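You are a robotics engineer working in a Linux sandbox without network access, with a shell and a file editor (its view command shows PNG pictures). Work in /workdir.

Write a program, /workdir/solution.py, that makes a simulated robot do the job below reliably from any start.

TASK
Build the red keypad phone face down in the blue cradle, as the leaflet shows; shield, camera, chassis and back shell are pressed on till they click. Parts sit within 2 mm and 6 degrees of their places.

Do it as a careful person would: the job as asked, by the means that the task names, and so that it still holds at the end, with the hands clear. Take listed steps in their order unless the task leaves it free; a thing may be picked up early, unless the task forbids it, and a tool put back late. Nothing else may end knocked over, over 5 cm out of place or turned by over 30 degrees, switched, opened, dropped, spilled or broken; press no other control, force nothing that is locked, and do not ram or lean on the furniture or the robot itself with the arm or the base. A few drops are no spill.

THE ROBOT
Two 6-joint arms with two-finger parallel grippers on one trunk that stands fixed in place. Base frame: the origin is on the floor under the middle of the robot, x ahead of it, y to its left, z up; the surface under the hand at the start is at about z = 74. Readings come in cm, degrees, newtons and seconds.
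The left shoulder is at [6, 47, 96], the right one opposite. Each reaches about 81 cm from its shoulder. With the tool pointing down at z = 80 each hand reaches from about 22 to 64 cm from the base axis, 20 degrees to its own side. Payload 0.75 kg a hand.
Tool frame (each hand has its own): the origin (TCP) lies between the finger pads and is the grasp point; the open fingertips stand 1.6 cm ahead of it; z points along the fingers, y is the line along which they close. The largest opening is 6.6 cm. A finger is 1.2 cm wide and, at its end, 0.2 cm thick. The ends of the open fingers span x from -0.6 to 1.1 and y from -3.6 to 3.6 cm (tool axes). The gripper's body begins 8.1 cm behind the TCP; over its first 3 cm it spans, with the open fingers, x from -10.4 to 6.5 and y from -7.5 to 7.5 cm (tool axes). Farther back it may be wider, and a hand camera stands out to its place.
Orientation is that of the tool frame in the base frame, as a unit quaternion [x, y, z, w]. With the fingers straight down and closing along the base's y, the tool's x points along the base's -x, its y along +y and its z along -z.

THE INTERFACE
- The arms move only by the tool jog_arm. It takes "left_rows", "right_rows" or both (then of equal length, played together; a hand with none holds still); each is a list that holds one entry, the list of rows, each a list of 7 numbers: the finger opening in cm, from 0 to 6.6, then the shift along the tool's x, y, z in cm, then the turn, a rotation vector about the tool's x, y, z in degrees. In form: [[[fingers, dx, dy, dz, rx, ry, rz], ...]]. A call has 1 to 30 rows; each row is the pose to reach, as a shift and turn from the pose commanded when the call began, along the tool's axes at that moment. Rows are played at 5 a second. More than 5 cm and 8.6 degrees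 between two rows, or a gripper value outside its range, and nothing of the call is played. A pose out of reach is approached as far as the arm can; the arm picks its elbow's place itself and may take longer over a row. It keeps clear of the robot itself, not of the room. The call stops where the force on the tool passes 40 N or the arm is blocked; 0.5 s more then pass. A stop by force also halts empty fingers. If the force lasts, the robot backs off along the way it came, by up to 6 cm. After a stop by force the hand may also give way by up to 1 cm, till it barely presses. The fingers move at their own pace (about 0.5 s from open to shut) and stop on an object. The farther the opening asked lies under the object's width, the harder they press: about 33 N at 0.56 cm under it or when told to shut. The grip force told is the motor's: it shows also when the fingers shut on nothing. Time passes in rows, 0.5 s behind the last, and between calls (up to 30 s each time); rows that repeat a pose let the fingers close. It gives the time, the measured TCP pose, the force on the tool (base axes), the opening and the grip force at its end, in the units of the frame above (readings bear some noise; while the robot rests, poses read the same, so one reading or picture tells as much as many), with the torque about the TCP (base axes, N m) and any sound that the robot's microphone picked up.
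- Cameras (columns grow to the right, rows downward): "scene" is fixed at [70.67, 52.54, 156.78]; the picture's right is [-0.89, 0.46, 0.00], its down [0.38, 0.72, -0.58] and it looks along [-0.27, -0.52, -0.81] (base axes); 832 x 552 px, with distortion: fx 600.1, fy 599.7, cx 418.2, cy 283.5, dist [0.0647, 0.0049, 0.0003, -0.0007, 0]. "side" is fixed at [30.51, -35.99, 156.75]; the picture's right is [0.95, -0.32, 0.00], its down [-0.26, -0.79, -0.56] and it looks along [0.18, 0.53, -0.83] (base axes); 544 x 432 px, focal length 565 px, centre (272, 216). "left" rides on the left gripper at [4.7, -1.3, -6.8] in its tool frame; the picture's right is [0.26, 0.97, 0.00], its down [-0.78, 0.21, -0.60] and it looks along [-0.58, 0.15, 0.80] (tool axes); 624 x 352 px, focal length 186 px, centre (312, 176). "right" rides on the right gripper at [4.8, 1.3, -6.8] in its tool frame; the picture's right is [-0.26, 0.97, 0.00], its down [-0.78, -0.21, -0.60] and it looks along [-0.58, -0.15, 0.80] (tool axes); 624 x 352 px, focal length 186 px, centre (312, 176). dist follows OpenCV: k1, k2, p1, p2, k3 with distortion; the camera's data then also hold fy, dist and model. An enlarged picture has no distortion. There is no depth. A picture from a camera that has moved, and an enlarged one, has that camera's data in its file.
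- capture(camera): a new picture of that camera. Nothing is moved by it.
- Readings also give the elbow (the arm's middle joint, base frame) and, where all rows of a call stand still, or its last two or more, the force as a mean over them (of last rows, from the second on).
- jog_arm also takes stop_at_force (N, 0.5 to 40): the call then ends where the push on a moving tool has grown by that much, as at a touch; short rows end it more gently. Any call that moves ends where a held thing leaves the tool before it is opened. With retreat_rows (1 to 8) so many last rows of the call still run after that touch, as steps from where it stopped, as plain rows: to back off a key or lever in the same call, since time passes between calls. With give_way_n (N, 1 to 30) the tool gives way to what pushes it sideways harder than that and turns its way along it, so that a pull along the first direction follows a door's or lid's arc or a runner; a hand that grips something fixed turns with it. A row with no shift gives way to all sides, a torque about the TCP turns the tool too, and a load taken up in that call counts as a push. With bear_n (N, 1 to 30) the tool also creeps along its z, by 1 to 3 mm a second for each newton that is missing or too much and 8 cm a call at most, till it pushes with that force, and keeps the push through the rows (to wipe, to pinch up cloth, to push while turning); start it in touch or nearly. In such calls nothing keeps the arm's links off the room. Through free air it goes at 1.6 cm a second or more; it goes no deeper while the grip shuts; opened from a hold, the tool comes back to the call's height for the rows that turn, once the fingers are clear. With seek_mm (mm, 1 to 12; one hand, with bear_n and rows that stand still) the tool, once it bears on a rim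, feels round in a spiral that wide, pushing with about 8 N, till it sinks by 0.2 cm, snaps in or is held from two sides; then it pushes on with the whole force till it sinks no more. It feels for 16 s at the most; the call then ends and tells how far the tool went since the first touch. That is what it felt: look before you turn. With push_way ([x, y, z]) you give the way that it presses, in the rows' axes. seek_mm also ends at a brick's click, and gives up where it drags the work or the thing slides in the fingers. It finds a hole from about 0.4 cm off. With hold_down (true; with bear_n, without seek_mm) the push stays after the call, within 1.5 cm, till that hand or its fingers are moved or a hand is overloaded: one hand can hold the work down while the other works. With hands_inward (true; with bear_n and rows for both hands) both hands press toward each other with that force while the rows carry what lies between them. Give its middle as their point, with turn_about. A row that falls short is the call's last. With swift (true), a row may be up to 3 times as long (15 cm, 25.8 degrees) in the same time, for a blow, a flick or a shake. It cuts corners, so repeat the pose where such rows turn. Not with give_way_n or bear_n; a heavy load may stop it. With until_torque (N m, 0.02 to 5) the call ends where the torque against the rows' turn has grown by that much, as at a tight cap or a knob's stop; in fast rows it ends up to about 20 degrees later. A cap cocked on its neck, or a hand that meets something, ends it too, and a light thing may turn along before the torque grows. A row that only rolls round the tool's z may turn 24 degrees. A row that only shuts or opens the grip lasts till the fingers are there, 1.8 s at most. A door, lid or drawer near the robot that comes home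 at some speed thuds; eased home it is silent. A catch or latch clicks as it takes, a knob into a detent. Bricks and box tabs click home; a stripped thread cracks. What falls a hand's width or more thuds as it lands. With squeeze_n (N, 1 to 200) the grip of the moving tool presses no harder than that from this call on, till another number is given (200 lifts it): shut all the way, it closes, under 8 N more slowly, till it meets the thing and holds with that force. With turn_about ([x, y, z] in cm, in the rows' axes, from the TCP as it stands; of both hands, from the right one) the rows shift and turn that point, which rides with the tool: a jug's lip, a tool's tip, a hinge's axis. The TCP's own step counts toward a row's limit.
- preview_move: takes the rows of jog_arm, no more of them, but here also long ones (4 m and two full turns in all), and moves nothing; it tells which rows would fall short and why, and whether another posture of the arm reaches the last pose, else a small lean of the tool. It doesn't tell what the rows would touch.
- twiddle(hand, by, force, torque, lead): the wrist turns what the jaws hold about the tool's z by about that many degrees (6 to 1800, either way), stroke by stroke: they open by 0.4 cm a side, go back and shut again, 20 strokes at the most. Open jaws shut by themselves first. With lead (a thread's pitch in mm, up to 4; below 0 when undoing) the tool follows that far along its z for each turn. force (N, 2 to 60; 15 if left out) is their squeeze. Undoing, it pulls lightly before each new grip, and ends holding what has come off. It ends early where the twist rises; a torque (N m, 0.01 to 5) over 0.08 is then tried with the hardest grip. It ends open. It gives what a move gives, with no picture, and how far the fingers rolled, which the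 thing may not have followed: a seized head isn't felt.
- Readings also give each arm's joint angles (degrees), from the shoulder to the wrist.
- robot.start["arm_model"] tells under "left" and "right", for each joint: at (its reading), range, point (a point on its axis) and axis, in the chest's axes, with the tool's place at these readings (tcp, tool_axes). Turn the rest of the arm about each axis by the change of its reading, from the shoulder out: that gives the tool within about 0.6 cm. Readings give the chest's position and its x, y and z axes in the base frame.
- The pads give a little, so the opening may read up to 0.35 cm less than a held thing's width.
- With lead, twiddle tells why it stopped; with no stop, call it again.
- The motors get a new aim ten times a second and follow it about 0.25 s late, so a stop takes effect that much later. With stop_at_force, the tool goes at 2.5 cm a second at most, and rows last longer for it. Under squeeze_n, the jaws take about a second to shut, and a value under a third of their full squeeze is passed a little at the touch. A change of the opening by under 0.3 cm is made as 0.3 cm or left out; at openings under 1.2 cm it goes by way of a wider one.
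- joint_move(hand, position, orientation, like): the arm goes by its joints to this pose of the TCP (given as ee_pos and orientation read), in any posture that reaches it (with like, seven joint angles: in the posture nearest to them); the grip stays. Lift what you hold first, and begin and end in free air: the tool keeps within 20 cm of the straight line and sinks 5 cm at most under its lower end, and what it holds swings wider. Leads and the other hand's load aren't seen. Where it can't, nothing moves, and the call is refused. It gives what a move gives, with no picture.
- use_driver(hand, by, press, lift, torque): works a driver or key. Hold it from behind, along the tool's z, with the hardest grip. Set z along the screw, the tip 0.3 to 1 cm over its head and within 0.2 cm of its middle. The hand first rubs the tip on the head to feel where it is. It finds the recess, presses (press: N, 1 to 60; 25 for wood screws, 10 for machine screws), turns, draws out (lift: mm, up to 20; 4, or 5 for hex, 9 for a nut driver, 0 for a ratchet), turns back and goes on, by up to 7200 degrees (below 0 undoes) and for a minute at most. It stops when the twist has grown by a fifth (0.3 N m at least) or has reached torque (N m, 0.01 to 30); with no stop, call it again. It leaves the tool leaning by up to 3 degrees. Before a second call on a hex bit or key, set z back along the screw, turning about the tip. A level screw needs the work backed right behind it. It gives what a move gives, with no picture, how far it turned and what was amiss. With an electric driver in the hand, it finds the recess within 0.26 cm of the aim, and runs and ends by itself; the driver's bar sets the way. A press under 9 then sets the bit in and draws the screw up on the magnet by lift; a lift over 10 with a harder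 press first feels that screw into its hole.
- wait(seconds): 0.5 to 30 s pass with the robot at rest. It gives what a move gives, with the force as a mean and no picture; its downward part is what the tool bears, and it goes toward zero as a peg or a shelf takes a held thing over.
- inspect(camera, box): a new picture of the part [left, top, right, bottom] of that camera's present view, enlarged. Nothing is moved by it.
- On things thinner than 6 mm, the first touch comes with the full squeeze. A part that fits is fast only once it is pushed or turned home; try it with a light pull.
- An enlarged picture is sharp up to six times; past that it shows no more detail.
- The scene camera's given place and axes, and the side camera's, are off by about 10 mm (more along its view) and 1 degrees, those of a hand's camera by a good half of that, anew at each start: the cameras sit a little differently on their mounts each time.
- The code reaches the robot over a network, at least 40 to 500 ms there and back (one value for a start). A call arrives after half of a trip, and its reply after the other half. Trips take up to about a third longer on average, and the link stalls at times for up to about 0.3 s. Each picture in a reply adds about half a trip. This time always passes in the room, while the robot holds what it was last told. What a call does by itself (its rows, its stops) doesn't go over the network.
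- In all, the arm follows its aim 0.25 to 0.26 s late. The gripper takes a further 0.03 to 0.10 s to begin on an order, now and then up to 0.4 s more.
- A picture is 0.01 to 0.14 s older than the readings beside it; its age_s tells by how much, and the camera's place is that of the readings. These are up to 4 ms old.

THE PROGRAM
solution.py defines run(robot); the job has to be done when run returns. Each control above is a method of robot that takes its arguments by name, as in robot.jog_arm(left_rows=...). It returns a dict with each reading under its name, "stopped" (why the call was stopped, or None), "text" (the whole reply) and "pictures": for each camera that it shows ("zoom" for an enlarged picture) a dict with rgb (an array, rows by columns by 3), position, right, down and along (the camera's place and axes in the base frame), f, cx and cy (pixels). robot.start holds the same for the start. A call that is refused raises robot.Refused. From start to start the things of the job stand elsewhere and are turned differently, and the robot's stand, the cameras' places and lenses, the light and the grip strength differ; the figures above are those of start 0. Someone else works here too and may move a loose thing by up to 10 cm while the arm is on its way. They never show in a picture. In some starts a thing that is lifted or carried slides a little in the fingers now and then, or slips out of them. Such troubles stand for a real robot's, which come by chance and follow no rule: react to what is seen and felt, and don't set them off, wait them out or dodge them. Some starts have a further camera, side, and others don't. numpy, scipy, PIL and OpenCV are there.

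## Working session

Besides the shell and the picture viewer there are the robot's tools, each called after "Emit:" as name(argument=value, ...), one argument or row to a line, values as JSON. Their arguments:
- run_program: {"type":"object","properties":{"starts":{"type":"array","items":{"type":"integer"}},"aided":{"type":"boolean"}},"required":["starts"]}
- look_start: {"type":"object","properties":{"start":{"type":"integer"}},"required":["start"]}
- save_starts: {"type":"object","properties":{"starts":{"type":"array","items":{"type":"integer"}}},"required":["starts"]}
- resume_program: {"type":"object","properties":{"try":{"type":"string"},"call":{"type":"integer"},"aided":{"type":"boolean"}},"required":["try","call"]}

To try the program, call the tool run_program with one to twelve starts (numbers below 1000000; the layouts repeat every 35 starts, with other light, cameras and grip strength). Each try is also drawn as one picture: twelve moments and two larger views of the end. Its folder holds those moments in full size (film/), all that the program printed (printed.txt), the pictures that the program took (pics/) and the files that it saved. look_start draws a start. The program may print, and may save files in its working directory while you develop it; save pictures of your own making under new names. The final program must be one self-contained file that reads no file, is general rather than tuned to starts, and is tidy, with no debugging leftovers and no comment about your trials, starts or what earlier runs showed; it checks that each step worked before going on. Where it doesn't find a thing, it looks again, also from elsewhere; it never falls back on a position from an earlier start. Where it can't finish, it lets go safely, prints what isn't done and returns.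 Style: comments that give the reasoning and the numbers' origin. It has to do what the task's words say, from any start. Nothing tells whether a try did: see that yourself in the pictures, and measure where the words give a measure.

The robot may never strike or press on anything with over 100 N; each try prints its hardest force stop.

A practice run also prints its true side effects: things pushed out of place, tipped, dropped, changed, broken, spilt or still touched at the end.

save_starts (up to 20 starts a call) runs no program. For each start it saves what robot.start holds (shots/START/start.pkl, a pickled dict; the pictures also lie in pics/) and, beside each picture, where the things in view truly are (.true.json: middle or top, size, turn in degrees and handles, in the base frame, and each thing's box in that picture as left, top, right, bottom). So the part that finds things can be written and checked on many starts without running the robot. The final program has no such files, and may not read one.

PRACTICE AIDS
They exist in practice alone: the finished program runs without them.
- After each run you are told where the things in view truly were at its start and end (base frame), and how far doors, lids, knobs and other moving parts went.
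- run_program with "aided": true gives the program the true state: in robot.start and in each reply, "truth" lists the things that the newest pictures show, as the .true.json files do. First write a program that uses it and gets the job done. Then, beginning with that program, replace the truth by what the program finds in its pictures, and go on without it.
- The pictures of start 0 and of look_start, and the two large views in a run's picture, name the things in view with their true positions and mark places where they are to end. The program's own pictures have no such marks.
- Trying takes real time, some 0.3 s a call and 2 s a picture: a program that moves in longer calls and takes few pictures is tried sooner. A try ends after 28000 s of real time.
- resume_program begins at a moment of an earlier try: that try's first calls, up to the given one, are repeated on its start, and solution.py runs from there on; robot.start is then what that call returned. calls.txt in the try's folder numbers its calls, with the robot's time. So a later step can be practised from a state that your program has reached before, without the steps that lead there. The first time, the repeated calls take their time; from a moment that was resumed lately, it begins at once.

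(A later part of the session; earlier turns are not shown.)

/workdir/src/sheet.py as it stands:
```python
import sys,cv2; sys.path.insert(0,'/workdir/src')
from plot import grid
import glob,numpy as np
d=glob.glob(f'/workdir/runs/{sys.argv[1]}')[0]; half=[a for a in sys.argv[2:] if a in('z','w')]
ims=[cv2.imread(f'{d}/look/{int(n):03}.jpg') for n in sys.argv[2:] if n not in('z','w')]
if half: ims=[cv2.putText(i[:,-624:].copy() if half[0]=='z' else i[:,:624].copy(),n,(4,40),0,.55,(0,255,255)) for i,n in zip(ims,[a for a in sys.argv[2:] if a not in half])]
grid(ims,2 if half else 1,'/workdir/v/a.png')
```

```bash
cd /workdir; grep -E "^PRESS|heard" runs/018_start0/printed.txt;  grep -v -E "edge want|straight miss|fit#" runs/018_start0/log.txt | cut -c1-190 | head -120
```

```text
PRESS shield 10 [-0.05  0.05 -0.13] t: 856.9
heard: snap
PRESS shield 18 [-0.   -0.   -0.15] t: 859.6
PRESS shield 26 [ 0.02 -0.04 -0.17] t: 862.3
PRESS camera 10 [ 0.2  -0.22 -0.24] t: 1037.1
heard: snap
PRESS camera 18 [ 0.26 -0.26 -0.26] t: 1039.8
PRESS camera 26 [ 0.4  -0.41 -0.31] t: 1042.5
[559 0] ===== microphone
[559 0] ===== board
[559 0]  PICK board (6.50 -10.02 1.12 h0.1 t0.2) left lean14 camlowFalse room7.4 tip [-3.71  0.   -0.12] z-0.24 w4.70
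[571 741]   grip 0.0 gap 4.64 force 11.7
[574 742]  picked True gap 4.64 vs plan [ 0.02 -0.    0.05  0.43  0.25  0.06]
[574 742]  PUT board (-0.05 0.03 2.02 h-0.1 t0.0) True room27.8
[594 766]   grip 5.51 gap 5.32 force 0.0
[596 769]   grip 6.6 gap 6.59 force 0.0
[598 769]  put done True True (-0.07 0.02 2.05 h-0.1 t0.3) off [-0.03  0.04  0.02  0.23  0.3  -0.04]
[598 769] ===== shield
[598 769]  PICK shield (-6.02 -13.29 1.09 h0.2 t0.1) left lean6 camlowFalse room10.1 tip [ 0.07 -0.    0.13] z0.08 w2.60
[611 787]   grip 0.0 gap 0.0 force 15.9
[612 788]   grip 0.6 gap 0.61 force 0.1
[613 790]  picked False gap 0.61
[613 790]  PICK shield (-6.01 -13.32 1.09 h-0.0 t0.2) left lean6 camlowFalse room11.9 tip [-0.   -0.07  0.14] z0.08 w1.80
[624 813]   grip 0.0 gap 1.75 force 14.3
[627 814]  picked True gap 1.75 vs plan [ 0.02  0.01  0.06 -0.97  0.21 -0.27]
[627 814]  PUT shield (-2.86 0.02 2.12 h-0.1 t0.2) True room26.9
[646 836]   grip 2.61 gap 2.64 force 0.0
[648 839]   grip 4.31 gap 4.35 force 0.1
[650 839]  put done True True (-2.78 -0.03 2.24 h-0.5 t0.5) off [ 0.01 -0.02  0.12 -0.06 -0.33 -0.57]
[650 839]  PRESS shield
[660 857]    TEXT heard: snap
[660 857]   grip 0.0 gap 0.0 force 22.4
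[661 860]   grip 0.0 gap 0.0 force 22.7
[662 862]   grip 0.0 gap 0.0 force 22.4
[664 866]   grip 6.6 gap 6.55 force 0.0
[666 866]  pressed False off [-0.05 -0.01  0.09  0.21  0.64 -0.58]
[666 866] ===== camera
[666 866]  PICK camera (7.68 -27.13 0.41 h-22.1 t0.1) right lean10 camlowFalse room13.6 tip [-0.2   0.    0.27] z0.19 w1.20
[678 889]   grip 0.0 gap 1.12 force 15.5
[681 891]  picked True gap 1.12 vs plan [-0.04 -0.05 -0.09 -0.58  0.84  1.27]
[681 891]  PUT camera (-8.96 -17.50 0.41 h-67.8 t1.0) False room16.0
[692 907]   grip 2.03 gap 2.01 force 0.0
[694 912]   grip 3.73 gap 3.72 force 0.1
[696 912]  put done True True (-8.85 -17.37 0.44 h-67.7 t0.2) off [0.1  0.14 0.03 0.43 0.65 0.04]
[696 912]  PICK camera (-8.85 -17.37 0.44 h-67.7 t0.2) left lean14 camlowFalse room11.0 tip [-0.15  0.    0.31] z0.19 w1.20
[710 939]   grip 0.0 gap 1.12 force 11.6
[713 941]  picked True gap 1.12 vs plan [-0.13  0.02 -0.02  0.1   1.07 -0.04]
[713 941]  PUT camera (4.81 0.02 2.15 h0.1 t0.3) True room21.0
[731 971]   grip 2.0 gap 2.03 force 0.0
[733 975]   grip 3.7 gap 3.72 force 0.0
[735 975]   refind camera [0.03 0.08 0.27 1.33 0.95 1.39]
[735 975]  put done True True (4.97 0.09 2.46 h-0.4 t6.9) off [ 0.14  0.02  0.3   0.07 -6.73 -0.61]
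[735 975]  PICK camera (4.97 0.09 2.46 h-0.4 t6.9) left lean18 camlowFalse room23.0 tip [-0.14  0.    0.33] z0.23 w1.20
[746 990]   grip 0.0 gap 1.12 force 15.2
[749 992]   refind camera [-0.12 -0.03  0.02 -1.86  6.94  0.44]
[749 992]  picked True gap 1.12 vs plan [-0.19 -0.11 -0.2   4.45 -7.56  0.83]
[749 992]  PUT camera (4.79 0.06 2.21 h0.2 t4.2) True room23.5
[767 1013]   grip 2.06 gap 2.03 force 0.0
[769 1016]   grip 3.76 gap 3.72 force 0.0
[771 1016]  put done True True (4.88 -0.02 2.39 h-0.4 t6.4) off [ 0.08 -0.09  0.17 -1.12 -3.63 -0.47]
[771 1016]  PRESS camera
[780 1037]    TEXT heard: snap
[780 1037]   grip 0.0 gap 0.0 force 19.1
[781 1040]   grip 0.0 gap 0.0 force 18.8
[782 1042]   grip 0.0 gap 0.0 force 19.0
[784 1046]   grip 6.6 gap 6.59 force 0.0
[786 1046]   refind camera [-0.08 -0.03  0.04  0.5   4.67  1.14]
[786 1046]  pressed False off [-0.05 -0.13  0.19 -5.44  2.79  0.44]
[786 1046] ===== buzzer
[786 1046]  PICK buzzer (-1.60 -8.16 0.44 h0.4 t0.2) left lean2 camlowFalse room10.3 tip [0.03 0.01 0.17] z0.16 w1.20
[793 1061]  picked False gap 2.6
[793 1061]  hunt buzzer
[796 1068]    resting buzzer [-1.69 -8.23  0.37] 2.01(-1.59 -8.18 0.40 h-133.1 t0.0) 2.01(-1.61 -8.18 0.40 h145.4 t0.0) 1.31(-1.61 -8.16 0.49 h-117.4 t8.5)
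[796 1068]   find buzzer True (-1.60 -8.16 0.40 h-0.6 t0.1)
[796 1068]  PICK buzzer (-1.60 -8.16 0.40 h-0.6 t0.1) left lean2 camlowFalse room12.2 tip [ 0.06 -0.1   0.17] z0.15 w1.19
[808 1092]   grip 0.0 gap 1.06 force 14.9
[811 1094]  picked True gap 1.06 vs plan [-0.03  0.08  0.    0.24 -0.3   0.35]
[811 1094]  PUT buzzer (-4.69 -1.34 2.14 h40.2 t0.1) True room17.5
[829 1123]   grip 2.0 gap 1.99 force 0.2
[831 1127]   grip 3.7 gap 3.69 force 0.0
[833 1127]  put done True True (-4.69 -1.31 2.25 h39.1 t3.3) off [ 0.01 -0.01  0.15 -0.99  3.61  0.  ]
```

```bash
cd /workdir; grep -n -E "fit#" runs/018_start0/log.txt | cut -c1-170 | sed -n '6,60p'; sed -n '/\[598 769\]  PICK shield/,/picked False/p' runs/018_start0/log.txt | cut -c1-170
```

```text
23:[586 756]   fit#6 l agr0.76 inn [ 0.    0.02  0.02 -0.06  0.05 -0.07] housi0.87 board0.75 grip [ 0.   -0.   -0.    0.1   0.04 -0.  ]
34:[598 769]   fit#7 l agr0.78 inn [-0.03 -0.04 -0.02  0.09 -0.05  0.01] housi0.79 board0.80
38:[601 773]   fit#8 l agr0.73 inn [-0.04  0.    0.04 -0.04 -0.15  0.24] shiel0.70
40:[604 776]   fit#9 l agr0.72 inn [ 0.03  0.04  0.   -0.04 -0.05  0.02] shiel0.69
52:[617 802]   fit#10 l agr0.73 inn [-0.02 -0.02  0.01 -0.09  0.09  0.15] shiel0.76
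54:[620 805]   fit#11 l agr0.70 inn [ 0.02 -0.03  0.05  0.01 -0.13 -0.02] shiel0.72
60:[627 814]   fit#12 l agr0.71 inn [-0.04  0.   -0.06  0.06 -0.06 -0.08] shiel0.74 grip [ 0.06  0.01  0.01  0.24 -0.26 -0.24]
63:[630 819]   fit#13 l agr0.79 inn [-0.02  0.02 -0.01 -0.1  -0.05 -0.01] housi0.77 micro0.82 board0.79 shiel0.83 grip [ 0.   -0.   -0.01 -0.05 -0.61  0.08]
65:[633 822]   fit#14 l agr0.76 inn [-0.    0.02  0.03  0.01 -0.02  0.01] housi0.77 micro0.81 board0.77 shiel0.80 grip [ 0.   -0.   -0.01  0.01 -0.3   0.05]
69:[638 826]   fit#15 l agr0.76 inn [-0.    0.    0.01 -0.    0.04 -0.02] housi0.78 micro0.80 board0.77 shiel0.81 grip [ 0.   -0.   -0.01 -0.03 -0.16  0.02]
80:[650 839]   fit#16 l agr0.78 inn [-0.06  0.   -0.03 -0.04 -0.28 -0.04] housi0.78 micro0.77 board0.77 shiel0.84
83:[653 845]   fit#17 l agr0.77 inn [-0.02  0.02 -0.01 -0.02 -0.13  0.04] housi0.75 micro0.85 board0.81 shiel0.84
96:[666 866]   fit#18 l agr0.77 inn [ 0.06 -0.01  0.02  0.09  0.15  0.  ] housi0.78 micro0.84 board0.80 shiel0.83
100:[671 880]   fit#19 r agr0.70 inn [ 0.07  0.06 -0.01  0.06  0.11  0.11] camer0.71
102:[674 883]   fit#20 r agr0.68 inn [ 0.03  0.02  0.04  0.1  -0.05  0.  ] camer0.70
108:[681 891]   fit#21 r agr0.68 inn [-0.04 -0.03 -0.01 -0.1  -0.01 -0.11] camer0.68 grip [ 0.08 -0.05  0.02  0.35  1.11  1.35]
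111:[684 896]   fit#22 r agr0.70 inn [ 0.02  0.04 -0.06 -0.04 -0.12 -0.08] camer0.69 grip [ 0.   -0.   -0.01  0.12 -0.04 -0.01]
113:[687 900]   fit#23 r agr0.69 inn [-0.05  0.03  0.01  0.01  0.01  0.01] camer0.68 grip [ 0.   -0.   -0.01  0.07  0.   -0.  ]
121:[696 912]   fit#24 r agr0.69 inn [ 0.04  0.01 -0.01  0.   -0.03 -0.05] camer0.71
124:[700 925]   fit#25 l agr0.76 inn [ 0.01  0.09  0.04 -0.24  0.19  0.18] camer0.75
126:[703 928]   fit#26 l agr0.73 inn [ 0.02  0.05  0.01  0.04 -0.04  0.01] camer0.70
135:[713 941]   fit#27 l agr0.59 inn [-0.03 -0.02 -0.03  0.05  0.09  0.  ] camer0.70 grip [ 0.02  0.02  0.   -0.08  0.12 -0.06]
138:[717 954]   fit#28 l agr0.69 inn [ 0.02 -0.04  0.05  0.16  0.06  0.08] housi0.72 board0.72 camer0.67 grip [-0.   -0.   -0.   -0.04  0.02  0.02]
140:[720 957]   fit#29 l agr0.71 inn [ 0.01  0.04  0.03  0.07 -0.07 -0.01] housi0.77 board0.73 camer0.64 grip [-0.    0.   -0.   -0.05 -0.06 -0.09]
143:[724 961]   fit#30 l agr0.70 inn [-0.    0.01 -0.03 -0.1  -0.    0.03] housi0.67 board0.73 shiel0.74 camer0.62 grip [ 0.   -0.   -0.   -0.01  0.01  0.03]
153:[735 975]   fit#31 l agr0.67 inn [-0.03 -0.07  0.02  0.17 -0.04  0.04] housi0.61 board0.68 camer0.58
154:[735 975]    fit#32 l agr0.68 inn [ 0.    0.02 -0.   -0.04 -0.01  0.  ] housi0.56 board0.68 camer0.66
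158:[738 978]   fit#33 l agr0.70 inn [-0.01  0.03 -0.04 -0.22  0.08  0.08] housi0.61 board0.69 camer0.72
160:[741 982]   fit#34 l agr0.68 inn [ 0.01  0.02  0.08  0.26 -0.12 -0.02] housi0.63 board0.67 camer0.74
167:[749 992]   fit#35 l agr0.63 inn [ 0.02 -0.03 -0.03  0.07 -0.05 -0.03] housi0.68 earpi0.55 board0.71 camer0.50 grip [-0.06  0.01 -0.03 -2.69 -0.42  0.83]
168:[749 992]    fit#36 l agr0.68 inn [-0.01 -0.   -0.   -0.01 -0.01 -0.01] housi0.72 earpi0.71 board0.73 camer0.70 grip [ 0.01  0.02  0.02 -1.14  0.7  -0.98]
172:[752 995]   fit#37 l agr0.71 inn [-0.01  0.    0.   -0.1   0.08  0.01] housi0.68 earpi0.72 board0.73 camer0.68 grip [-0.    0.    0.01 -0.16  0.01 -0.19]
174:[755 998]   fit#38 l agr0.72 inn [ 0.    0.03  0.02 -0.01 -0.01  0.06] housi0.72 earpi0.68 board0.73 camer0.73 grip [-0.   -0.    0.01  0.08  0.03 -0.02]
177:[759 1002]   fit#39 l agr0.71 inn [ 0.01 -0.01  0.02 -0.01 -0.04  0.01] housi0.73 earpi0.75 board0.73 camer0.70 grip [-0.    0.    0.01 -0.02 -0.03  0.03]
188:[771 1016]   fit#40 l agr0.72 inn [-0.01 -0.01 -0.03  0.1   0.05 -0.02] housi0.68 earpi0.71 board0.72 camer0.76
191:[775 1027]   fit#41 l agr0.73 inn [ 0.03 -0.04  0.03 -0.03  0.11  0.16] camer0.54
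202:[786 1046]   fit#42 l agr0.71 inn [ 0.01  0.03 -0.03 -0.2   0.06 -0.23] board0.73 camer0.61
203:[786 1046]    fit#43 l agr0.74 inn [ 0.01 -0.03  0.    0.03  0.02 -0.01] board0.75 camer0.71
208:[790 1057]   fit#44 l agr0.69 inn [-0.    0.02  0.04 -0.   -0.    0.31] buzze0.74
210:[793 1061]   fit#45 l agr0.53 inn [ 0.07 -0.1   0.14 -0.35 -0.2  -0.06] buzze0.69
211:[793 1061]   fit#46 l agr0.54 inn [ 0.07 -0.1   0.13 -0.4  -0.21 -0.03] buzze0.69
214:[795 1068]   fit#47 l agr0.76 inn [ 0.    0.02 -0.03 -0.24  0.05  0.08] 
216:[796 1068]    fit#49 l agr0.75 inn [ 0.02 -0.03  0.01  0.03  0.04  0.01] 
217:[796 1068]    fit#50 l agr0.75 inn [ 0.02 -0.03  0.01  0.03  0.03  0.01] 
220:[800 1082]   fit#51 l agr0.68 inn [ 0.01  0.02  0.04 -0.07  0.1   0.09] buzze0.77
222:[803 1085]   fit#52 l agr0.66 inn [ 0.01 -0.   -0.   -0.12  0.04 -0.  ] buzze0.76
229:[811 1094]   fit#53 l agr0.68 inn [ 0.01  0.02 -0.02  0.03 -0.01 -0.01] buzze0.75 grip [ 0.07  0.02  0.02 -0.39 -0.56  0.33]
232:[815 1108]   fit#54 l agr0.76 inn [ 0.01  0.02 -0.   -0.02  0.07  0.01] board0.78 shiel0.85 buzze0.75 grip [ 0.    0.   -0.   -0.06  0.11  0.05]
234:[818 1110]   fit#55 l agr0.75 inn [ 0.02  0.01  0.03 -0.06  0.02  0.05] housi0.74 board0.74 shiel0.84 buzze0.75 grip [-0.    0.   -0.   -0.09 -0.12 -0.23]
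237:[822 1114]   fit#56 l agr0.77 inn [-0.02  0.02  0.01 -0.05  0.01 -0.05] housi0.71 micro0.75 board0.76 shiel0.84 buzze0.75 grip [ 0.    0.   -0.   -0.08 -0.08  0.07]
247:[833 1127]   fit#57 l agr0.76 inn [-0.05 -0.07 -0.06  0.21 -0.16 -0.01] housi0.68 micro0.83 board0.73 shiel0.84 buzze0.72
[598 769]  PICK shield (-6.02 -13.29 1.09 h0.2 t0.1) left lean6 camlowFalse room10.1 tip [ 0.07 -0.    0.13] z0.08 w2.60
[601 773]   fit#8 l agr0.73 inn [-0.04  0.    0.04 -0.04 -0.15  0.24] shiel0.70
[602 776]   straight miss [-0.1  -0.04 -0.08 -0.04  0.2  -0.2 ] band [-0.13 -0.35  0.11 -0.01  0.06  0.01]
[604 776]   fit#9 l agr0.72 inn [ 0.03  0.04  0.   -0.04 -0.05  0.02] shiel0.69
[605 778]   edge want [ 0.07 -0.11 -0.58] miss [-0.   -0.02  0.05] F [-5.1, 6.9, 0.3]
[606 780]   edge want [ 0.    0.02 -0.45] miss [ 0.13  0.05 -0.07] F [1.0, -2.1, 1.5]
[607 781]   edge want [-0.13 -0.05 -0.13] miss [-0.   0.1 -0.1] F [0.2, 0.1, 0.8]
[608 782]   edge want [ 0.  -0.1  0.1] miss [ 0.02 -0.09  0.21] F [-5.7, 6.5, 0.9]
[609 783]   edge want [-0.02  0.09 -0.21] miss [ 0.01  0.04 -0.11] F [0.8, -2.1, 1.0]
[610 784]   edge want [-0.01 -0.04  0.11] miss [ 0.06 -0.1   0.32] F [-5.2, 6.1, 1.0]
[611 787]   grip 0.0 gap 0.0 force 15.9
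[612 788]   grip 0.6 gap 0.61 force 0.1
[613 790]   straight miss [ 0.06  0.15 -0.4   0.28 -0.07  0.05] band [-0.   -0.82  0.17  0.06  0.18  0.08]
[613 790]  picked False gap 0.61
```

```bash
cd /workdir; python3 src/sheet.py 018_start0 7 18 30 32 40 41 43 57 z; sed -n '/fit#30 /,/put done/p;/PRESS camera/,/pressed/p' runs/018_start0/log.txt | cut -c1-170
```

```text
[724 961]   fit#30 l agr0.70 inn [-0.    0.01 -0.03 -0.1  -0.    0.03] housi0.67 board0.73 shiel0.74 camer0.62 grip [ 0.   -0.   -0.   -0.01  0.01  0.03]
[725 964]   edge want [ 0.05 -0.11 -0.21] miss [ 0.06 -0.1   0.36] F [-4.2, 3.7, 1.1]
[726 965]   edge want [-0.06  0.1  -0.53] miss [ 0.02 -0.07  0.03] F [-4.7, 3.6, 0.4]
[727 966]   edge want [-0.02  0.07 -0.03] miss [-0.04  0.03 -0.08] F [3.2, -2.4, 0.1]
[728 967]   edge want [ 0.04 -0.03  0.08] miss [-0.01  0.02 -0.  ] F [-3.8, 2.4, -0.2]
[729 969]   edge want [ 0.01 -0.02 -0.18] miss [ 0.05 -0.01  0.01] F [1.9, -2.4, 1.0]
[730 970]   edge want [-0.05  0.01 -0.13] miss [ 0.07 -0.02  0.01] F [1.8, -2.3, 7.9]
[731 971]   grip 2.0 gap 2.03 force 0.0
[732 973]   straight miss [-0.1   0.17 -0.31  0.28  0.12 -0.06] band [-0.27 -1.56 -0.71 -0.21  1.5  -0.04]
[733 975]   grip 3.7 gap 3.72 force 0.0
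[735 975]   fit#31 l agr0.67 inn [-0.03 -0.07  0.02  0.17 -0.04  0.04] housi0.61 board0.68 camer0.58
[735 975]    fit#32 l agr0.68 inn [ 0.    0.02 -0.   -0.04 -0.01  0.  ] housi0.56 board0.68 camer0.66
[735 975]   refind camera [0.03 0.08 0.27 1.33 0.95 1.39]
[735 975]  put done True True (4.97 0.09 2.46 h-0.4 t6.9) off [ 0.14  0.02  0.3   0.07 -6.73 -0.61]
[771 1016]  PRESS camera
[775 1027]   fit#41 l agr0.73 inn [ 0.03 -0.04  0.03 -0.03  0.11  0.16] camer0.54
[776 1030]   straight miss [-0.24  0.12 -1.34  0.48  1.09  0.02] band [-0.26 -0.65 -0.75 -0.5   1.8   0.46]
[777 1032]   edge want [ 0.27 -0.14  0.63] miss [0.04 0.14 0.05] F [-7.5, 4.5, 0.0]
[778 1033]   edge want [-0.04 -0.14 -0.45] miss [ 0.01  0.02 -0.13] F [-4.3, 3.5, 0.5]
[779 1034]   edge want [-0.01 -0.02 -0.07] miss [-0.01 -0.01 -0.  ] F [1.8, -0.3, 1.0]
[780 1037]    TEXT heard: snap
[780 1037]   grip 0.0 gap 0.0 force 19.1
[781 1040]   grip 0.0 gap 0.0 force 18.8
[782 1042]   grip 0.0 gap 0.0 force 19.0
[783 1045]   straight miss [-0.35  0.21 -0.84  0.73  0.68  0.45] band [-0.24 -1.55 -1.32 -0.14  1.66  0.06]
[784 1046]   grip 6.6 gap 6.59 force 0.0
[786 1046]   fit#42 l agr0.71 inn [ 0.01  0.03 -0.03 -0.2   0.06 -0.23] board0.73 camer0.61
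[786 1046]    fit#43 l agr0.74 inn [ 0.01 -0.03  0.    0.03  0.02 -0.01] board0.75 camer0.71
[786 1046]   refind camera [-0.08 -0.03  0.04  0.5   4.67  1.14]
[786 1046]  pressed False off [-0.05 -0.13  0.19 -5.44  2.79  0.44]
```

View /workdir/v/a.png

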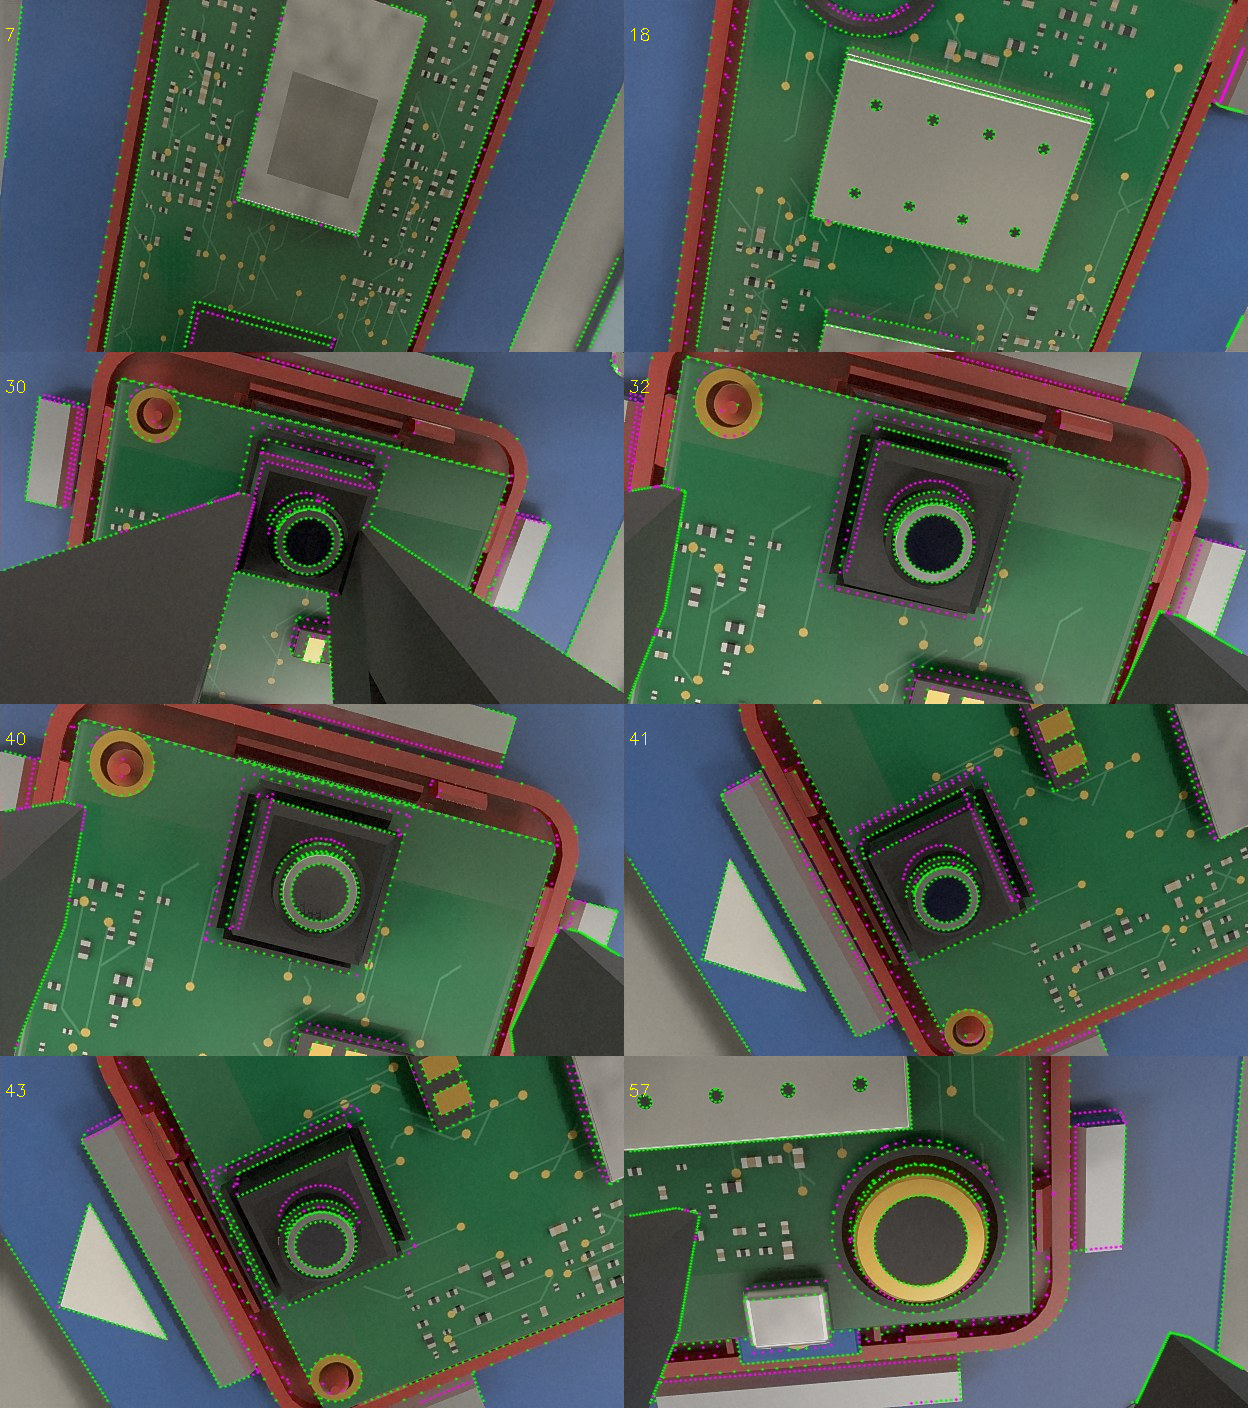

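```bash
cd /workdir; cat > src/mv.py <<'EOF'
import pickle,numpy as np
np.set_printoptions(precision=2,suppress=True,linewidth=220)
def load(run):
    f=open(f'/workdir/runs/{run}/moves.pkl','rb'); out=[]
    while True:
        try: out.append(pickle.load(f))
        except Exception: return out
EOF
python3 - <<'EOF'
import sys; sys.path.insert(0,'src')
from mv import *
M=load('018_start0')
for m in M:
    if 698<m['call']<792 : print(m['call'],m['hand'][0],m['why'][:4],len(m['cmds']),'q',m['after'].round(1),'mv',m['after']-m['before'],'lag',m['cmds'][-1]-m['after'])
EOF
```

```text
701 l foll 5 q [ 54.8  53.4  60.5  12.6  51.8 163.8] mv [-0.21  1.08  1.04  0.69 -3.47 -0.51] lag [-0.46 -1.86  0.49 -0.29  0.62  0.22]
704 l edge 2 q [ 54.7  53.5  61.7  13.1  50.7 163.4] mv [-0.05  0.16  0.77  0.37 -0.79 -0.3 ] lag [-0.17 -2.11 -0.14 -0.73  1.25  0.73]
705 l edge 3 q [ 54.6  53.5  61.   13.1  51.1 163.4] mv [-0.1   0.   -0.65 -0.01  0.39 -0.05] lag [-0.39 -1.39 -1.25 -0.8   1.93  0.7 ]
706 l edge 5 q [ 54.8  53.9  61.4  12.8  50.2 163.6] mv [ 0.18  0.4   0.4  -0.25 -0.86  0.21] lag [-0.19 -1.81  0.28 -0.35  0.85  0.39]
707 l edge 2 q [ 54.7  53.9  61.6  12.9  50.2 163.5] mv [-0.02 -0.01  0.16  0.07 -0.03 -0.07] lag [-0.53 -1.78 -0.4  -0.39  1.44  0.2 ]
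708 l edge 3 q [ 54.7  54.3  60.   12.7  51.6 163.6] mv [-0.08  0.44 -1.58 -0.21  1.38  0.12] lag [-0.48 -1.7  -0.68 -0.39  1.37  0.41]
709 l edge 4 q [ 54.8  54.3  60.   12.4  51.8 164.2] mv [ 0.16 -0.01  0.03 -0.29  0.22  0.55] lag [-0.22 -2.9   0.28 -0.27  1.28  0.39]
710 l grip 1 q [ 54.8  54.3  60.4  12.8  52.  164.2] mv [-0.01 -0.04  0.33  0.36  0.2   0.06] lag [-0.22 -2.86 -0.05 -0.63  1.07  0.33]
711 l foll 5 q [ 54.7  53.   60.5  13.   53.4 164.1] mv [-0.08 -1.32  0.16  0.24  1.41 -0.11] lag [-0.34 -4.16 -0.57 -0.56  1.49  0.6 ]
715 l foll 53 q [  37.7   43.9   71.5   -1.3   54.5 -137.5] mv [ -17.06   -9.08   11.04  -13.94    1.05 -301.84] lag [-0.47 -3.85 -1.05 -0.21  1.99 -0.61]
718 l foll 6 q [  37.9   45.8   70.6   -1.3   53.2 -138.1] mv [ 0.23  1.88 -1.06  0.15 -1.39 -0.55] lag [-0.28 -1.69 -0.94 -0.02  1.37 -0.19]
721 l edge 4 q [  37.7   45.9   71.9   -0.9   51.5 -138.5] mv [-0.24  0.19  1.16  0.43 -1.54 -0.49] lag [-0.38 -2.3   0.14 -0.33  1.12 -0.12]
722 l edge 2 q [  37.7   45.8   72.6   -1.1   50.8 -138.3] mv [ 0.04 -0.05  0.64 -0.11 -0.67  0.11] lag [-0.19 -2.12  0.08 -0.29  1.1   0.05]
725 l edge 2 q [  37.8   46.    72.1   -1.1   51.2 -138.3] mv [ 0.06  0.16 -0.66  0.16  0.37  0.01] lag [-0.08 -1.7  -0.82 -0.31  1.58  0.16]
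726 l edge 3 q [  37.8   46.5   72.    -1.    50.9 -138.3] mv [-0.02  0.58 -0.11  0.07 -0.22 -0.06] lag [-0.46 -1.72 -0.6  -0.29  1.13 -0.22]
727 l edge 4 q [  37.7   46.6   72.1   -0.9   51.1 -138.5] mv [-0.06  0.07  0.06  0.09  0.12 -0.11] lag [-0.42 -3.05 -0.03 -0.37  1.62 -0.14]
728 l edge 2 q [  37.7   46.6   71.9   -0.9   51.2 -138.5] mv [-0.   -0.01 -0.15  0.    0.16 -0.01] lag [-0.22 -2.23 -0.88 -0.42  1.66  0.08]
729 l edge 3 q [  37.7   46.7   72.1   -1.    50.7 -138.4] mv [-0.03  0.13  0.15 -0.07 -0.54  0.03] lag [-0.44 -2.43  0.3  -0.3   0.93 -0.19]
730 l edge 2 q [  37.6   46.7   72.5   -0.9   50.  -138.6] mv [-0.05 -0.03  0.36  0.06 -0.66 -0.19] lag [-0.06 -2.29  0.16 -0.45  1.25  0.39]
731 l grip 2 q [  37.7   46.7   72.7   -1.3   49.8 -138.3] mv [ 0.09 -0.01  0.28 -0.35 -0.21  0.29] lag [-0.15 -2.27 -0.12 -0.1   1.46  0.1 ]
732 l foll 8 q [  37.7   44.7   72.9   -1.1   51.9 -138.8] mv [-0.05 -1.95  0.13  0.16  2.06 -0.51] lag [-0.25 -4.07 -1.08 -0.13  1.75 -0.26]
733 l grip 2 q [  37.7   44.7   72.7   -1.1   51.9 -139. ] mv [-0.01 -0.07 -0.14  0.04  0.05 -0.15] lag [-0.24 -4.   -0.93 -0.17  1.7  -0.11]
736 l foll 5 q [  39.    42.2   75.    -6.6   49.7 -133.5] mv [ 1.28 -2.34  1.96 -5.22 -1.94  5.26] lag [-0.11 -3.89 -0.73 -0.29  1.67 -0.26]
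739 l foll 6 q [  39.6   44.9   72.7   -8.6   51.2 -132.4] mv [ 0.61  2.76 -2.59 -1.65  1.54  1.12] lag [-0.11 -1.71 -0.77 -0.31  1.41 -0.13]
742 l edge 7 q [  39.6   45.5   73.9   -8.9   49.  -132.2] mv [-0.    0.63  1.07  0.09 -2.18 -0.29] lag [-0.53 -1.78  0.24 -0.23  0.87 -0.15]
743 l edge 2 q [  39.5   45.9   74.1   -8.8   48.6 -132.3] mv [-0.12  0.41  0.18  0.08 -0.34 -0.11] lag [-0.48 -1.64 -0.47 -0.3   1.19 -0.11]
744 l edge 2 q [  39.5   46.1   74.1   -9.    48.2 -132.1] mv [-0.06  0.2   0.03 -0.15 -0.46  0.19] lag [-0.49 -1.76  0.04 -0.22  1.02 -0.25]
745 l edge 3 q [  39.5   46.1   74.2   -9.    48.4 -131.9] mv [ 0.05  0.02  0.1  -0.04  0.21  0.18] lag [-0.14 -2.45 -0.14 -0.19  1.61 -0.13]
746 l grip 1 q [  39.7   46.1   74.2   -9.1   48.5 -131.6] mv [ 0.17  0.02  0.02 -0.06  0.15  0.31] lag [-0.31 -2.47 -0.17 -0.13  1.46 -0.44]
747 l foll 5 q [  39.7   44.6   74.2   -8.5   50.  -132.5] mv [-0.01 -1.53 -0.09  0.57  1.48 -0.88] lag [-0.37 -4.01 -1.04 -0.14  1.77 -0.42]
750 l foll 5 q [  39.2   42.3   76.3   -7.6   48.7 -130.6] mv [-0.49 -2.17  1.98  1.1  -1.4   1.76] lag [-0.37 -4.02 -0.51 -0.23  1.54 -0.22]
753 l foll 5 q [  39.7   43.9   75.6   -9.1   47.5 -129.7] mv [ 0.43  1.67 -1.   -1.15 -1.    0.68] lag [-0.23 -1.65 -0.96  0.01  1.35 -0.41]
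756 l edge 5 q [  39.5   44.1   77.3   -9.2   45.3 -129.8] mv [-0.16  0.2   1.45  0.04 -2.1  -0.12] lag [-0.51 -2.01 -0.13 -0.06  1.28 -0.38]
757 l edge 1 q [  39.4   44.    77.4   -9.3   44.8 -129.8] mv [-0.03 -0.03  0.16 -0.03 -0.45  0.03] lag [-0.47 -1.75 -0.26 -0.07  1.48 -0.35]
760 l edge 2 q [  39.4   44.5   76.9   -9.2   45.2 -129.7] mv [-0.05  0.48 -0.78  0.35  0.54 -0.16] lag [-0.45 -1.66 -1.01  0.02  1.81 -0.55]
761 l edge 3 q [  39.3   44.5   77.6   -9.2   44.1 -129.9] mv [-0.12  0.06  0.64  0.03 -1.12 -0.13] lag [-0.43 -1.77 -0.16 -0.2   1.5  -0.22]
762 l edge 2 q [  39.5   44.5   77.7   -9.4   44.1 -129.6] mv [ 0.16 -0.03  0.1  -0.17  0.04  0.27] lag [-0.25 -1.8  -0.7  -0.06  1.99 -0.2 ]
763 l edge 2 q [  39.5   44.5   77.7   -9.4   44.1 -129.6] mv [-0.01  0.01 -0.03  0.    0.01 -0.01] lag [-0.61 -1.84 -0.7   0.07  1.98 -0.64]
764 l edge 1 q [  39.4   44.5   77.6   -9.4   44.1 -129.6] mv [-0.02  0.   -0.    0.01  0.   -0.02] lag [-0.63 -1.83 -0.72  0.07  1.99 -0.66]
765 l edge 3 q [  39.4   44.6   77.6   -9.4   43.9 -129.5] mv [-0.06  0.08 -0.03 -0.02 -0.2   0.09] lag [-0.61 -1.6  -0.21 -0.02  1.41 -0.62]
766 l edge 1 q [  39.4   44.7   77.6   -9.4   43.8 -129.7] mv [-0.04  0.12 -0.04  0.02 -0.09 -0.15] lag [-0.44 -1.5  -0.25 -0.11  1.38 -0.27]
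767 l grip 2 q [  39.4   44.8   77.7   -9.4   43.6 -129.6] mv [ 0.03  0.13  0.12 -0.05 -0.24  0.09] lag [-0.47 -1.63 -0.37 -0.05  1.63 -0.36]
768 l foll 8 q [  39.2   42.8   77.3   -8.3   45.8 -131.1] mv [-0.17 -2.01 -0.4   1.16  2.16 -1.52] lag [-0.3  -4.01 -0.76 -0.27  2.06 -0.21]
769 l grip 2 q [  39.2   42.7   77.4   -8.2   46.1 -131.2] mv [-0.01 -0.09  0.1   0.01  0.31 -0.03] lag [-0.3  -3.92 -0.87 -0.28  1.75 -0.18]
773 l foll 42 q [32.1 52.7 51.  14.  76.9 79.4] mv [ -7.11  10.01 -26.58  22.58  30.84 210.39] lag [-0.37 -1.07 -1.97 -0.24  2.02  0.62]
776 l foll 6 q [32.4 56.1 50.8 14.1 74.4 79.6] mv [ 0.29  3.32 -0.06  0.21 -2.51  0.19] lag [-0.07 -1.52 -1.13 -0.57  1.51  0.68]
777 l edge 4 q [32.3 56.2 49.1 13.9 76.  79.8] mv [-0.11  0.16 -1.7  -0.26  1.56  0.22] lag [-0.39 -1.47 -1.16 -0.4   1.54  0.42]
778 l edge 4 q [32.4 57.  48.6 13.9 75.7 79.9] mv [ 0.11  0.8  -0.42  0.05 -0.23  0.02] lag [-0.05 -1.57 -0.73 -0.41  0.98  0.66]
779 l edge 2 q [32.4 57.1 48.7 13.9 75.7 79.9] mv [ 0.04  0.06  0.03  0.01 -0.09  0.01] lag [-0.08 -2.29  0.02 -0.41  0.95  0.62]
780 l grip 10 q [32.5 57.  49.2 13.9 74.2 79.8] mv [ 0.04 -0.1   0.57  0.03 -1.45 -0.09] lag [-0.12 -2.18 -0.54 -0.44  2.4   0.71]
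781 l grip 10 q [32.5 56.9 49.3 13.8 73.9 79.8] mv [ 0.04 -0.04  0.1  -0.12 -0.29  0.04] lag [-0.16 -2.14 -0.65 -0.32  2.69  0.68]
782 l grip 10 q [32.6 57.1 49.1 13.8 73.5 79.9] mv [ 0.04  0.16 -0.22  0.01 -0.37  0.11] lag [-0.2  -2.3  -0.43 -0.33  3.06  0.57]
783 l foll 7 q [32.6 55.1 48.8 13.5 76.8 80.8] mv [ 0.08 -2.02 -0.28 -0.29  3.22  0.85] lag [-0.36 -4.06 -1.91 -0.2   1.91  0.02]
784 l grip 2 q [32.7 55.1 48.6 13.4 77.  80.7] mv [ 0.06 -0.04 -0.25 -0.11  0.23 -0.11] lag [-0.42 -4.02 -1.66 -0.09  1.67  0.13]
788 l foll 39 q [  46.    56.3   48.7    7.2   73.6 -114.4] mv [  13.3     1.33    0.05   -6.19   -3.29 -194.97] lag [-0.33 -2.67 -0.89 -0.31  1.44 -0.47]
791 l foll 6 q [  45.7   57.9   49.9    7.5   71.5 -116.1] mv [-0.22  1.74  0.82  0.41 -1.9  -1.61] lag [-0.65 -1.94 -0.49 -0.37  1.45 -0.21]
```

```bash
cd /workdir; python3 - <<'EOF'
import sys; sys.path.insert(0,'src')
from mv import *
M=load('018_start0')
for m in M:
    if (600<m['call']<614 or 640<m['call']<702) : print(m['call'],m['hand'][0],m['why'][:4],len(m['cmds']),'q',m['after'].round(0),'mv',m['after']-m['before'],'lag',m['cmds'][-1]-m['after'])
EOF
grep -A12 "^PRESS shield" runs/018_start0/printed.txt | grep -E "PRESS|left_(ee|or|mean|joint)"
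```

```text
602 l foll 6 q [  53.   58.   49.    4.   70. -127.] mv [ 0.04  1.49  0.91  0.06 -2.75 -0.42] lag [-0.15 -0.64  0.3  -0.19 -0.24 -0.08]
605 l edge 2 q [  53.   59.   48.    4.   70. -127.] mv [-0.03  1.29 -1.55  0.17  0.6  -0.02] lag [ 0.05 -0.66 -0.46 -0.19  0.11  0.16]
606 l edge 4 q [  53.   59.   49.    4.   69. -127.] mv [-0.16  0.2   0.64 -0.01 -1.16 -0.22] lag [-0.17 -0.88  0.5  -0.11 -0.29 -0.12]
607 l edge 2 q [  53.   59.   49.    4.   69. -127.] mv [ 0.07  0.05  0.35  0.03 -0.24  0.04] lag [ 0.19 -0.9   0.28 -0.17 -0.23  0.27]
608 l edge 3 q [  53.   59.   48.    4.   70. -127.] mv [ 0.07  0.26 -1.16  0.07  0.96  0.1 ] lag [ 0.17 -0.63 -0.48 -0.28  0.18  0.31]
609 l edge 2 q [  53.   59.   48.    4.   69. -127.] mv [-0.01  0.17  0.31 -0.14 -0.29  0.01] lag [-0.19 -1.18  0.45 -0.09 -0.35 -0.14]
610 l edge 3 q [  53.   59.   47.    4.   70. -127.] mv [ 0.02 -0.06 -0.72  0.05  0.69  0.05] lag [ 0.18 -0.77 -0.3  -0.2   0.06  0.29]
611 l grip 1 q [  54.   59.   47.    4.   70. -126.] mv [ 0.24  0.02 -0.04 -0.21 -0.14  0.42] lag [-0.06 -0.79 -0.26  0.01  0.19 -0.13]
612 l grip 2 q [  54.   59.   47.    4.   70. -126.] mv [-0.    0.04 -0.09 -0.    0.04  0.  ] lag [-0.06 -0.84 -0.17  0.01  0.15 -0.13]
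613 l foll 8 q [  53.   58.   47.    4.   72. -126.] mv [-0.07 -1.5  -0.17 -0.17  1.87 -0.14] lag [ 0.05 -3.33 -0.63  0.04  0.43 -0.1 ]
641 l edge 2 q [ 37.  40.  84.  18.  51. 119.] mv [-0.01  0.04 -0.01 -0.04  0.09  0.02] lag [-0.31 -0.68 -0.15  0.19  0.06  0.06]
642 l edge 2 q [ 36.  41.  83.  18.  52. 119.] mv [-0.03  0.05 -0.33 -0.01  0.52  0.08] lag [-0.32 -0.45 -0.6   0.08  0.02  0.15]
643 l edge 2 q [ 36.  41.  83.  18.  51. 119.] mv [ 0.02  0.04 -0.01 -0.05 -0.28  0.  ] lag [-0.31 -0.64  0.32  0.31 -0.43 -0.13]
644 l edge 2 q [ 36.  41.  84.  18.  51. 119.] mv [-0.02  0.06  0.27  0.14 -0.43 -0.11] lag [-0.02 -0.57  0.41  0.27 -0.53  0.06]
645 l edge 1 q [ 36.  41.  84.  18.  51. 119.] mv [ 0.03  0.01  0.08 -0.04 -0.36  0.15] lag [-0.15 -0.33  0.31  0.38 -0.35 -0.29]
646 l grip 2 q [ 37.  41.  84.  18.  50. 119.] mv [ 0.01  0.08  0.21  0.6  -0.38 -0.52] lag [-0.16 -0.41  0.1  -0.22  0.03  0.23]
647 l foll 8 q [ 37.  39.  83.  18.  53. 120.] mv [ 0.02 -1.91 -0.53 -0.68  2.37  1.44] lag [-0.18 -2.98 -0.31  0.48  0.14 -0.69]
648 l grip 2 q [ 36.  39.  83.  18.  53. 119.] mv [-0.06 -0.06 -0.08  0.64  0.14 -0.97] lag [-0.11 -2.92 -0.22 -0.16 -0.    0.27]
651 l foll 19 q [38. 43. 71. 13. 69. 35.] mv [  1.61   4.24 -12.16  -5.17  16.2  -84.37] lag [ 0.05 -0.49 -0.53 -0.02  0.14 -0.38]
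654 l foll 6 q [38. 45. 72. 13. 66. 35.] mv [-0.11  1.69  0.64 -0.03 -2.44  0.11] lag [-0.17 -0.27 -0.51  0.03  0.26 -0.14]
655 l edge 3 q [38. 46. 72. 13. 66. 35.] mv [ 0.05  1.1  -0.22  0.23 -0.69 -0.1 ] lag [ 0.02 -0.69 -0.14 -0.11  0.09 -0.01]
656 l edge 2 q [38. 46. 72. 13. 65. 35.] mv [-0.01 -0.03  0.69 -0.18 -0.35 -0.04] lag [-0.39 -1.    0.02  0.09  0.04 -0.51]
657 l edge 2 q [38. 46. 72. 13. 65. 35.] mv [-0.07 -0.08 -0.28 -0.01  0.21 -0.01] lag [-0.33 -0.34 -1.01  0.02  0.55 -0.32]
658 l edge 3 q [38. 46. 72. 13. 65. 35.] mv [ 0.06  0.19 -0.29 -0.04 -0.16  0.07] lag [-0.03 -0.63  0.23  0.17 -0.2  -0.27]
659 l edge 2 q [38. 46. 72. 13. 65. 35.] mv [-0.05 -0.05  0.76  0.18 -0.74 -0.27] lag [-0.05 -0.87  0.36  0.06 -0.02 -0.2 ]
660 l grip 10 q [38. 46. 73. 13. 64. 35.] mv [ 0.05 -0.04  0.28 -0.12 -0.45  0.15] lag [-0.1  -0.83  0.08  0.18  0.44 -0.35]
661 l grip 10 q [38. 46. 73. 13. 64. 35.] mv [ 0.03 -0.03  0.12 -0.02 -0.34 -0.  ] lag [-0.13 -0.8  -0.04  0.2   0.78 -0.35]
662 l grip 10 q [38. 46. 73. 13. 64. 35.] mv [ 0.   -0.01  0.04  0.04 -0.18 -0.15] lag [-0.13 -0.79 -0.08  0.16  0.95 -0.2 ]
663 l foll 7 q [38. 44. 73. 13. 65. 35.] mv [-0.03 -1.87  0.03  0.26  1.85 -0.23] lag [-0.22 -3.81 -1.07 -0.3   2.21  0.29]
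664 l grip 2 q [38. 44. 73. 13. 66. 35.] mv [-0.   -0.12 -0.03  0.05  0.64  0.06] lag [-0.22 -3.7  -1.05 -0.36  1.57  0.23]
667 l foll 21 q [ 15. -33. 128.   0.  84.  14.] mv [-23.59 -77.16  55.52 -13.03  17.83 -20.19] lag [-0.17 -1.16 -2.48 -0.4   2.89  0.31]
669 r foll 33 q [  37.   54.   57.  -10.   66. -116.] mv [  22.31   87.64  -69.84   -9.67  -18.76 -130.07] lag [-0.02 -0.33  0.07  0.03 -0.31 -0.12]
672 r foll 5 q [  37.   55.   58.  -10.   63. -116.] mv [-0.1   1.05  0.47 -0.16 -1.91 -0.2 ] lag [-0.01 -0.11 -0.82 -0.22  0.27 -0.12]
675 r edge 3 q [  37.   55.   58.  -10.   62. -116.] mv [-0.13  0.36 -0.07  0.04 -0.47 -0.15] lag [-0.11 -0.01 -0.6  -0.19  0.27 -0.09]
676 r edge 3 q [  37.   56.   58.  -10.   61. -116.] mv [-0.02  0.21  0.78 -0.09 -0.98  0.17] lag [-0.1  -0.14 -0.32 -0.21  0.12 -0.05]
677 r edge 1 q [  37.   56.   59.  -10.   61. -116.] mv [-0.02  0.07  0.19 -0.02 -0.26  0.03] lag [ 0.   -0.04 -0.49 -0.21  0.21  0.05]
678 r grip 1 q [  37.   56.   59.  -10.   61. -115.] mv [ 0.05  0.11  0.08 -0.36  0.04  0.34] lag [-0.04 -0.15 -0.57  0.15  0.17 -0.29]
679 r foll 5 q [  37.   55.   58.  -10.   63. -116.] mv [ 0.05 -1.08 -0.33  0.14  1.95 -0.53] lag [ 0.02 -2.76 -0.88  0.01  0.32 -0.16]
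682 r foll 15 q [ 56.  51.  62.  -9.  74. -53.] mv [19.31 -3.5   3.56  1.25 11.37 62.65] lag [ 0.15 -2.89 -0.04  0.04  0.26  0.26]
685 r foll 6 q [ 56.  52.  62.  -9.  72. -53.] mv [-0.32  1.24  0.41  0.1  -1.7   0.03] lag [-0.16 -0.37 -0.2   0.19 -0.28 -0.04]
688 r edge 4 q [ 56.  53.  62.  -9.  71. -53.] mv [-0.06  0.78  0.21  0.21 -0.89  0.03] lag [ 0.   -0.23 -0.48  0.1   0.    0.02]
689 r edge 2 q [ 56.  54.  62.  -9.  71. -53.] mv [ 0.    0.49 -0.07 -0.01 -0.19  0.05] lag [ 0.04 -0.36 -0.3   0.08 -0.27  0.09]
690 r edge 3 q [ 56.  54.  61.  -9.  72. -53.] mv [-0.    0.44 -1.08  0.02  0.52 -0.03] lag [ 0.13 -0.22 -1.01  0.13  0.41  0.01]
691 r edge 2 q [ 56.  54.  62.  -9.  71. -53.] mv [ 0.03  0.1   0.35 -0.01 -0.34  0.03] lag [ 0.01 -0.83  0.08  0.08 -0.18  0.05]
692 r grip 2 q [ 56.  54.  62.  -9.  71. -53.] mv [ 0.    0.01  0.06 -0.   -0.07  0.01] lag [ 0.01 -0.85  0.02  0.09 -0.11  0.03]
693 r foll 8 q [ 56.  53.  61.  -8.  73. -53.] mv [ 0.04 -1.6  -0.72  0.36  2.29 -0.26] lag [-0.01 -2.92 -0.29 -0.21  0.23 -0.2 ]
694 r grip 2 q [ 56.  53.  61.  -8.  73. -53.] mv [-0.03 -0.01 -0.06  0.25  0.06 -0.03] lag [ 0.02 -2.91 -0.23 -0.46  0.17 -0.17]
697 r foll 25 q [ 14. -34. 126.  -0.  85.  15.] mv [-41.79 -86.4   65.59   8.33  11.46  67.46] lag [ 0.07 -1.13  0.1   0.01  0.18  0.38]
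698 l foll 27 q [ 55.  52.  59.  12.  55. 164.] mv [ 40.48  85.74 -68.97  12.17 -28.51 149.88] lag [-0.16 -1.66 -0.49 -0.12  0.52  0.51]
701 l foll 5 q [ 55.  53.  61.  13.  52. 164.] mv [-0.21  1.08  1.04  0.69 -3.47 -0.51] lag [-0.46 -1.86  0.49 -0.29  0.62  0.22]
PRESS shield 10 [-0.05  0.05 -0.13] t: 856.9
left_ee_pos: [43.95, 12.18, 78.81]
left_orientation: [-0.024, 0.995, -0.067, -0.077]
left_mean force: [0.21, 1.13, 10.75]
left_joint angles: [38.1, 45.8, 0.0, 72.6, 12.9, 64.1, 34.9]
PRESS shield 18 [-0.   -0.   -0.15] t: 859.6
left_ee_pos: [43.99, 12.14, 78.78]
left_orientation: [-0.024, 0.995, -0.068, -0.075]
left_mean force: [-3.2, 5.7, 18.87]
left_joint angles: [38.1, 45.8, 0.0, 72.7, 12.9, 63.9, 34.8]
PRESS shield 26 [ 0.02 -0.04 -0.17] t: 862.3
left_ee_pos: [44.02, 12.11, 78.77]
left_orientation: [-0.023, 0.995, -0.069, -0.074]
left_mean force: [-7.2, 10.41, 25.71]
left_joint angles: [38.1, 45.7, 0.0, 72.8, 12.9, 63.6, 34.7]
```

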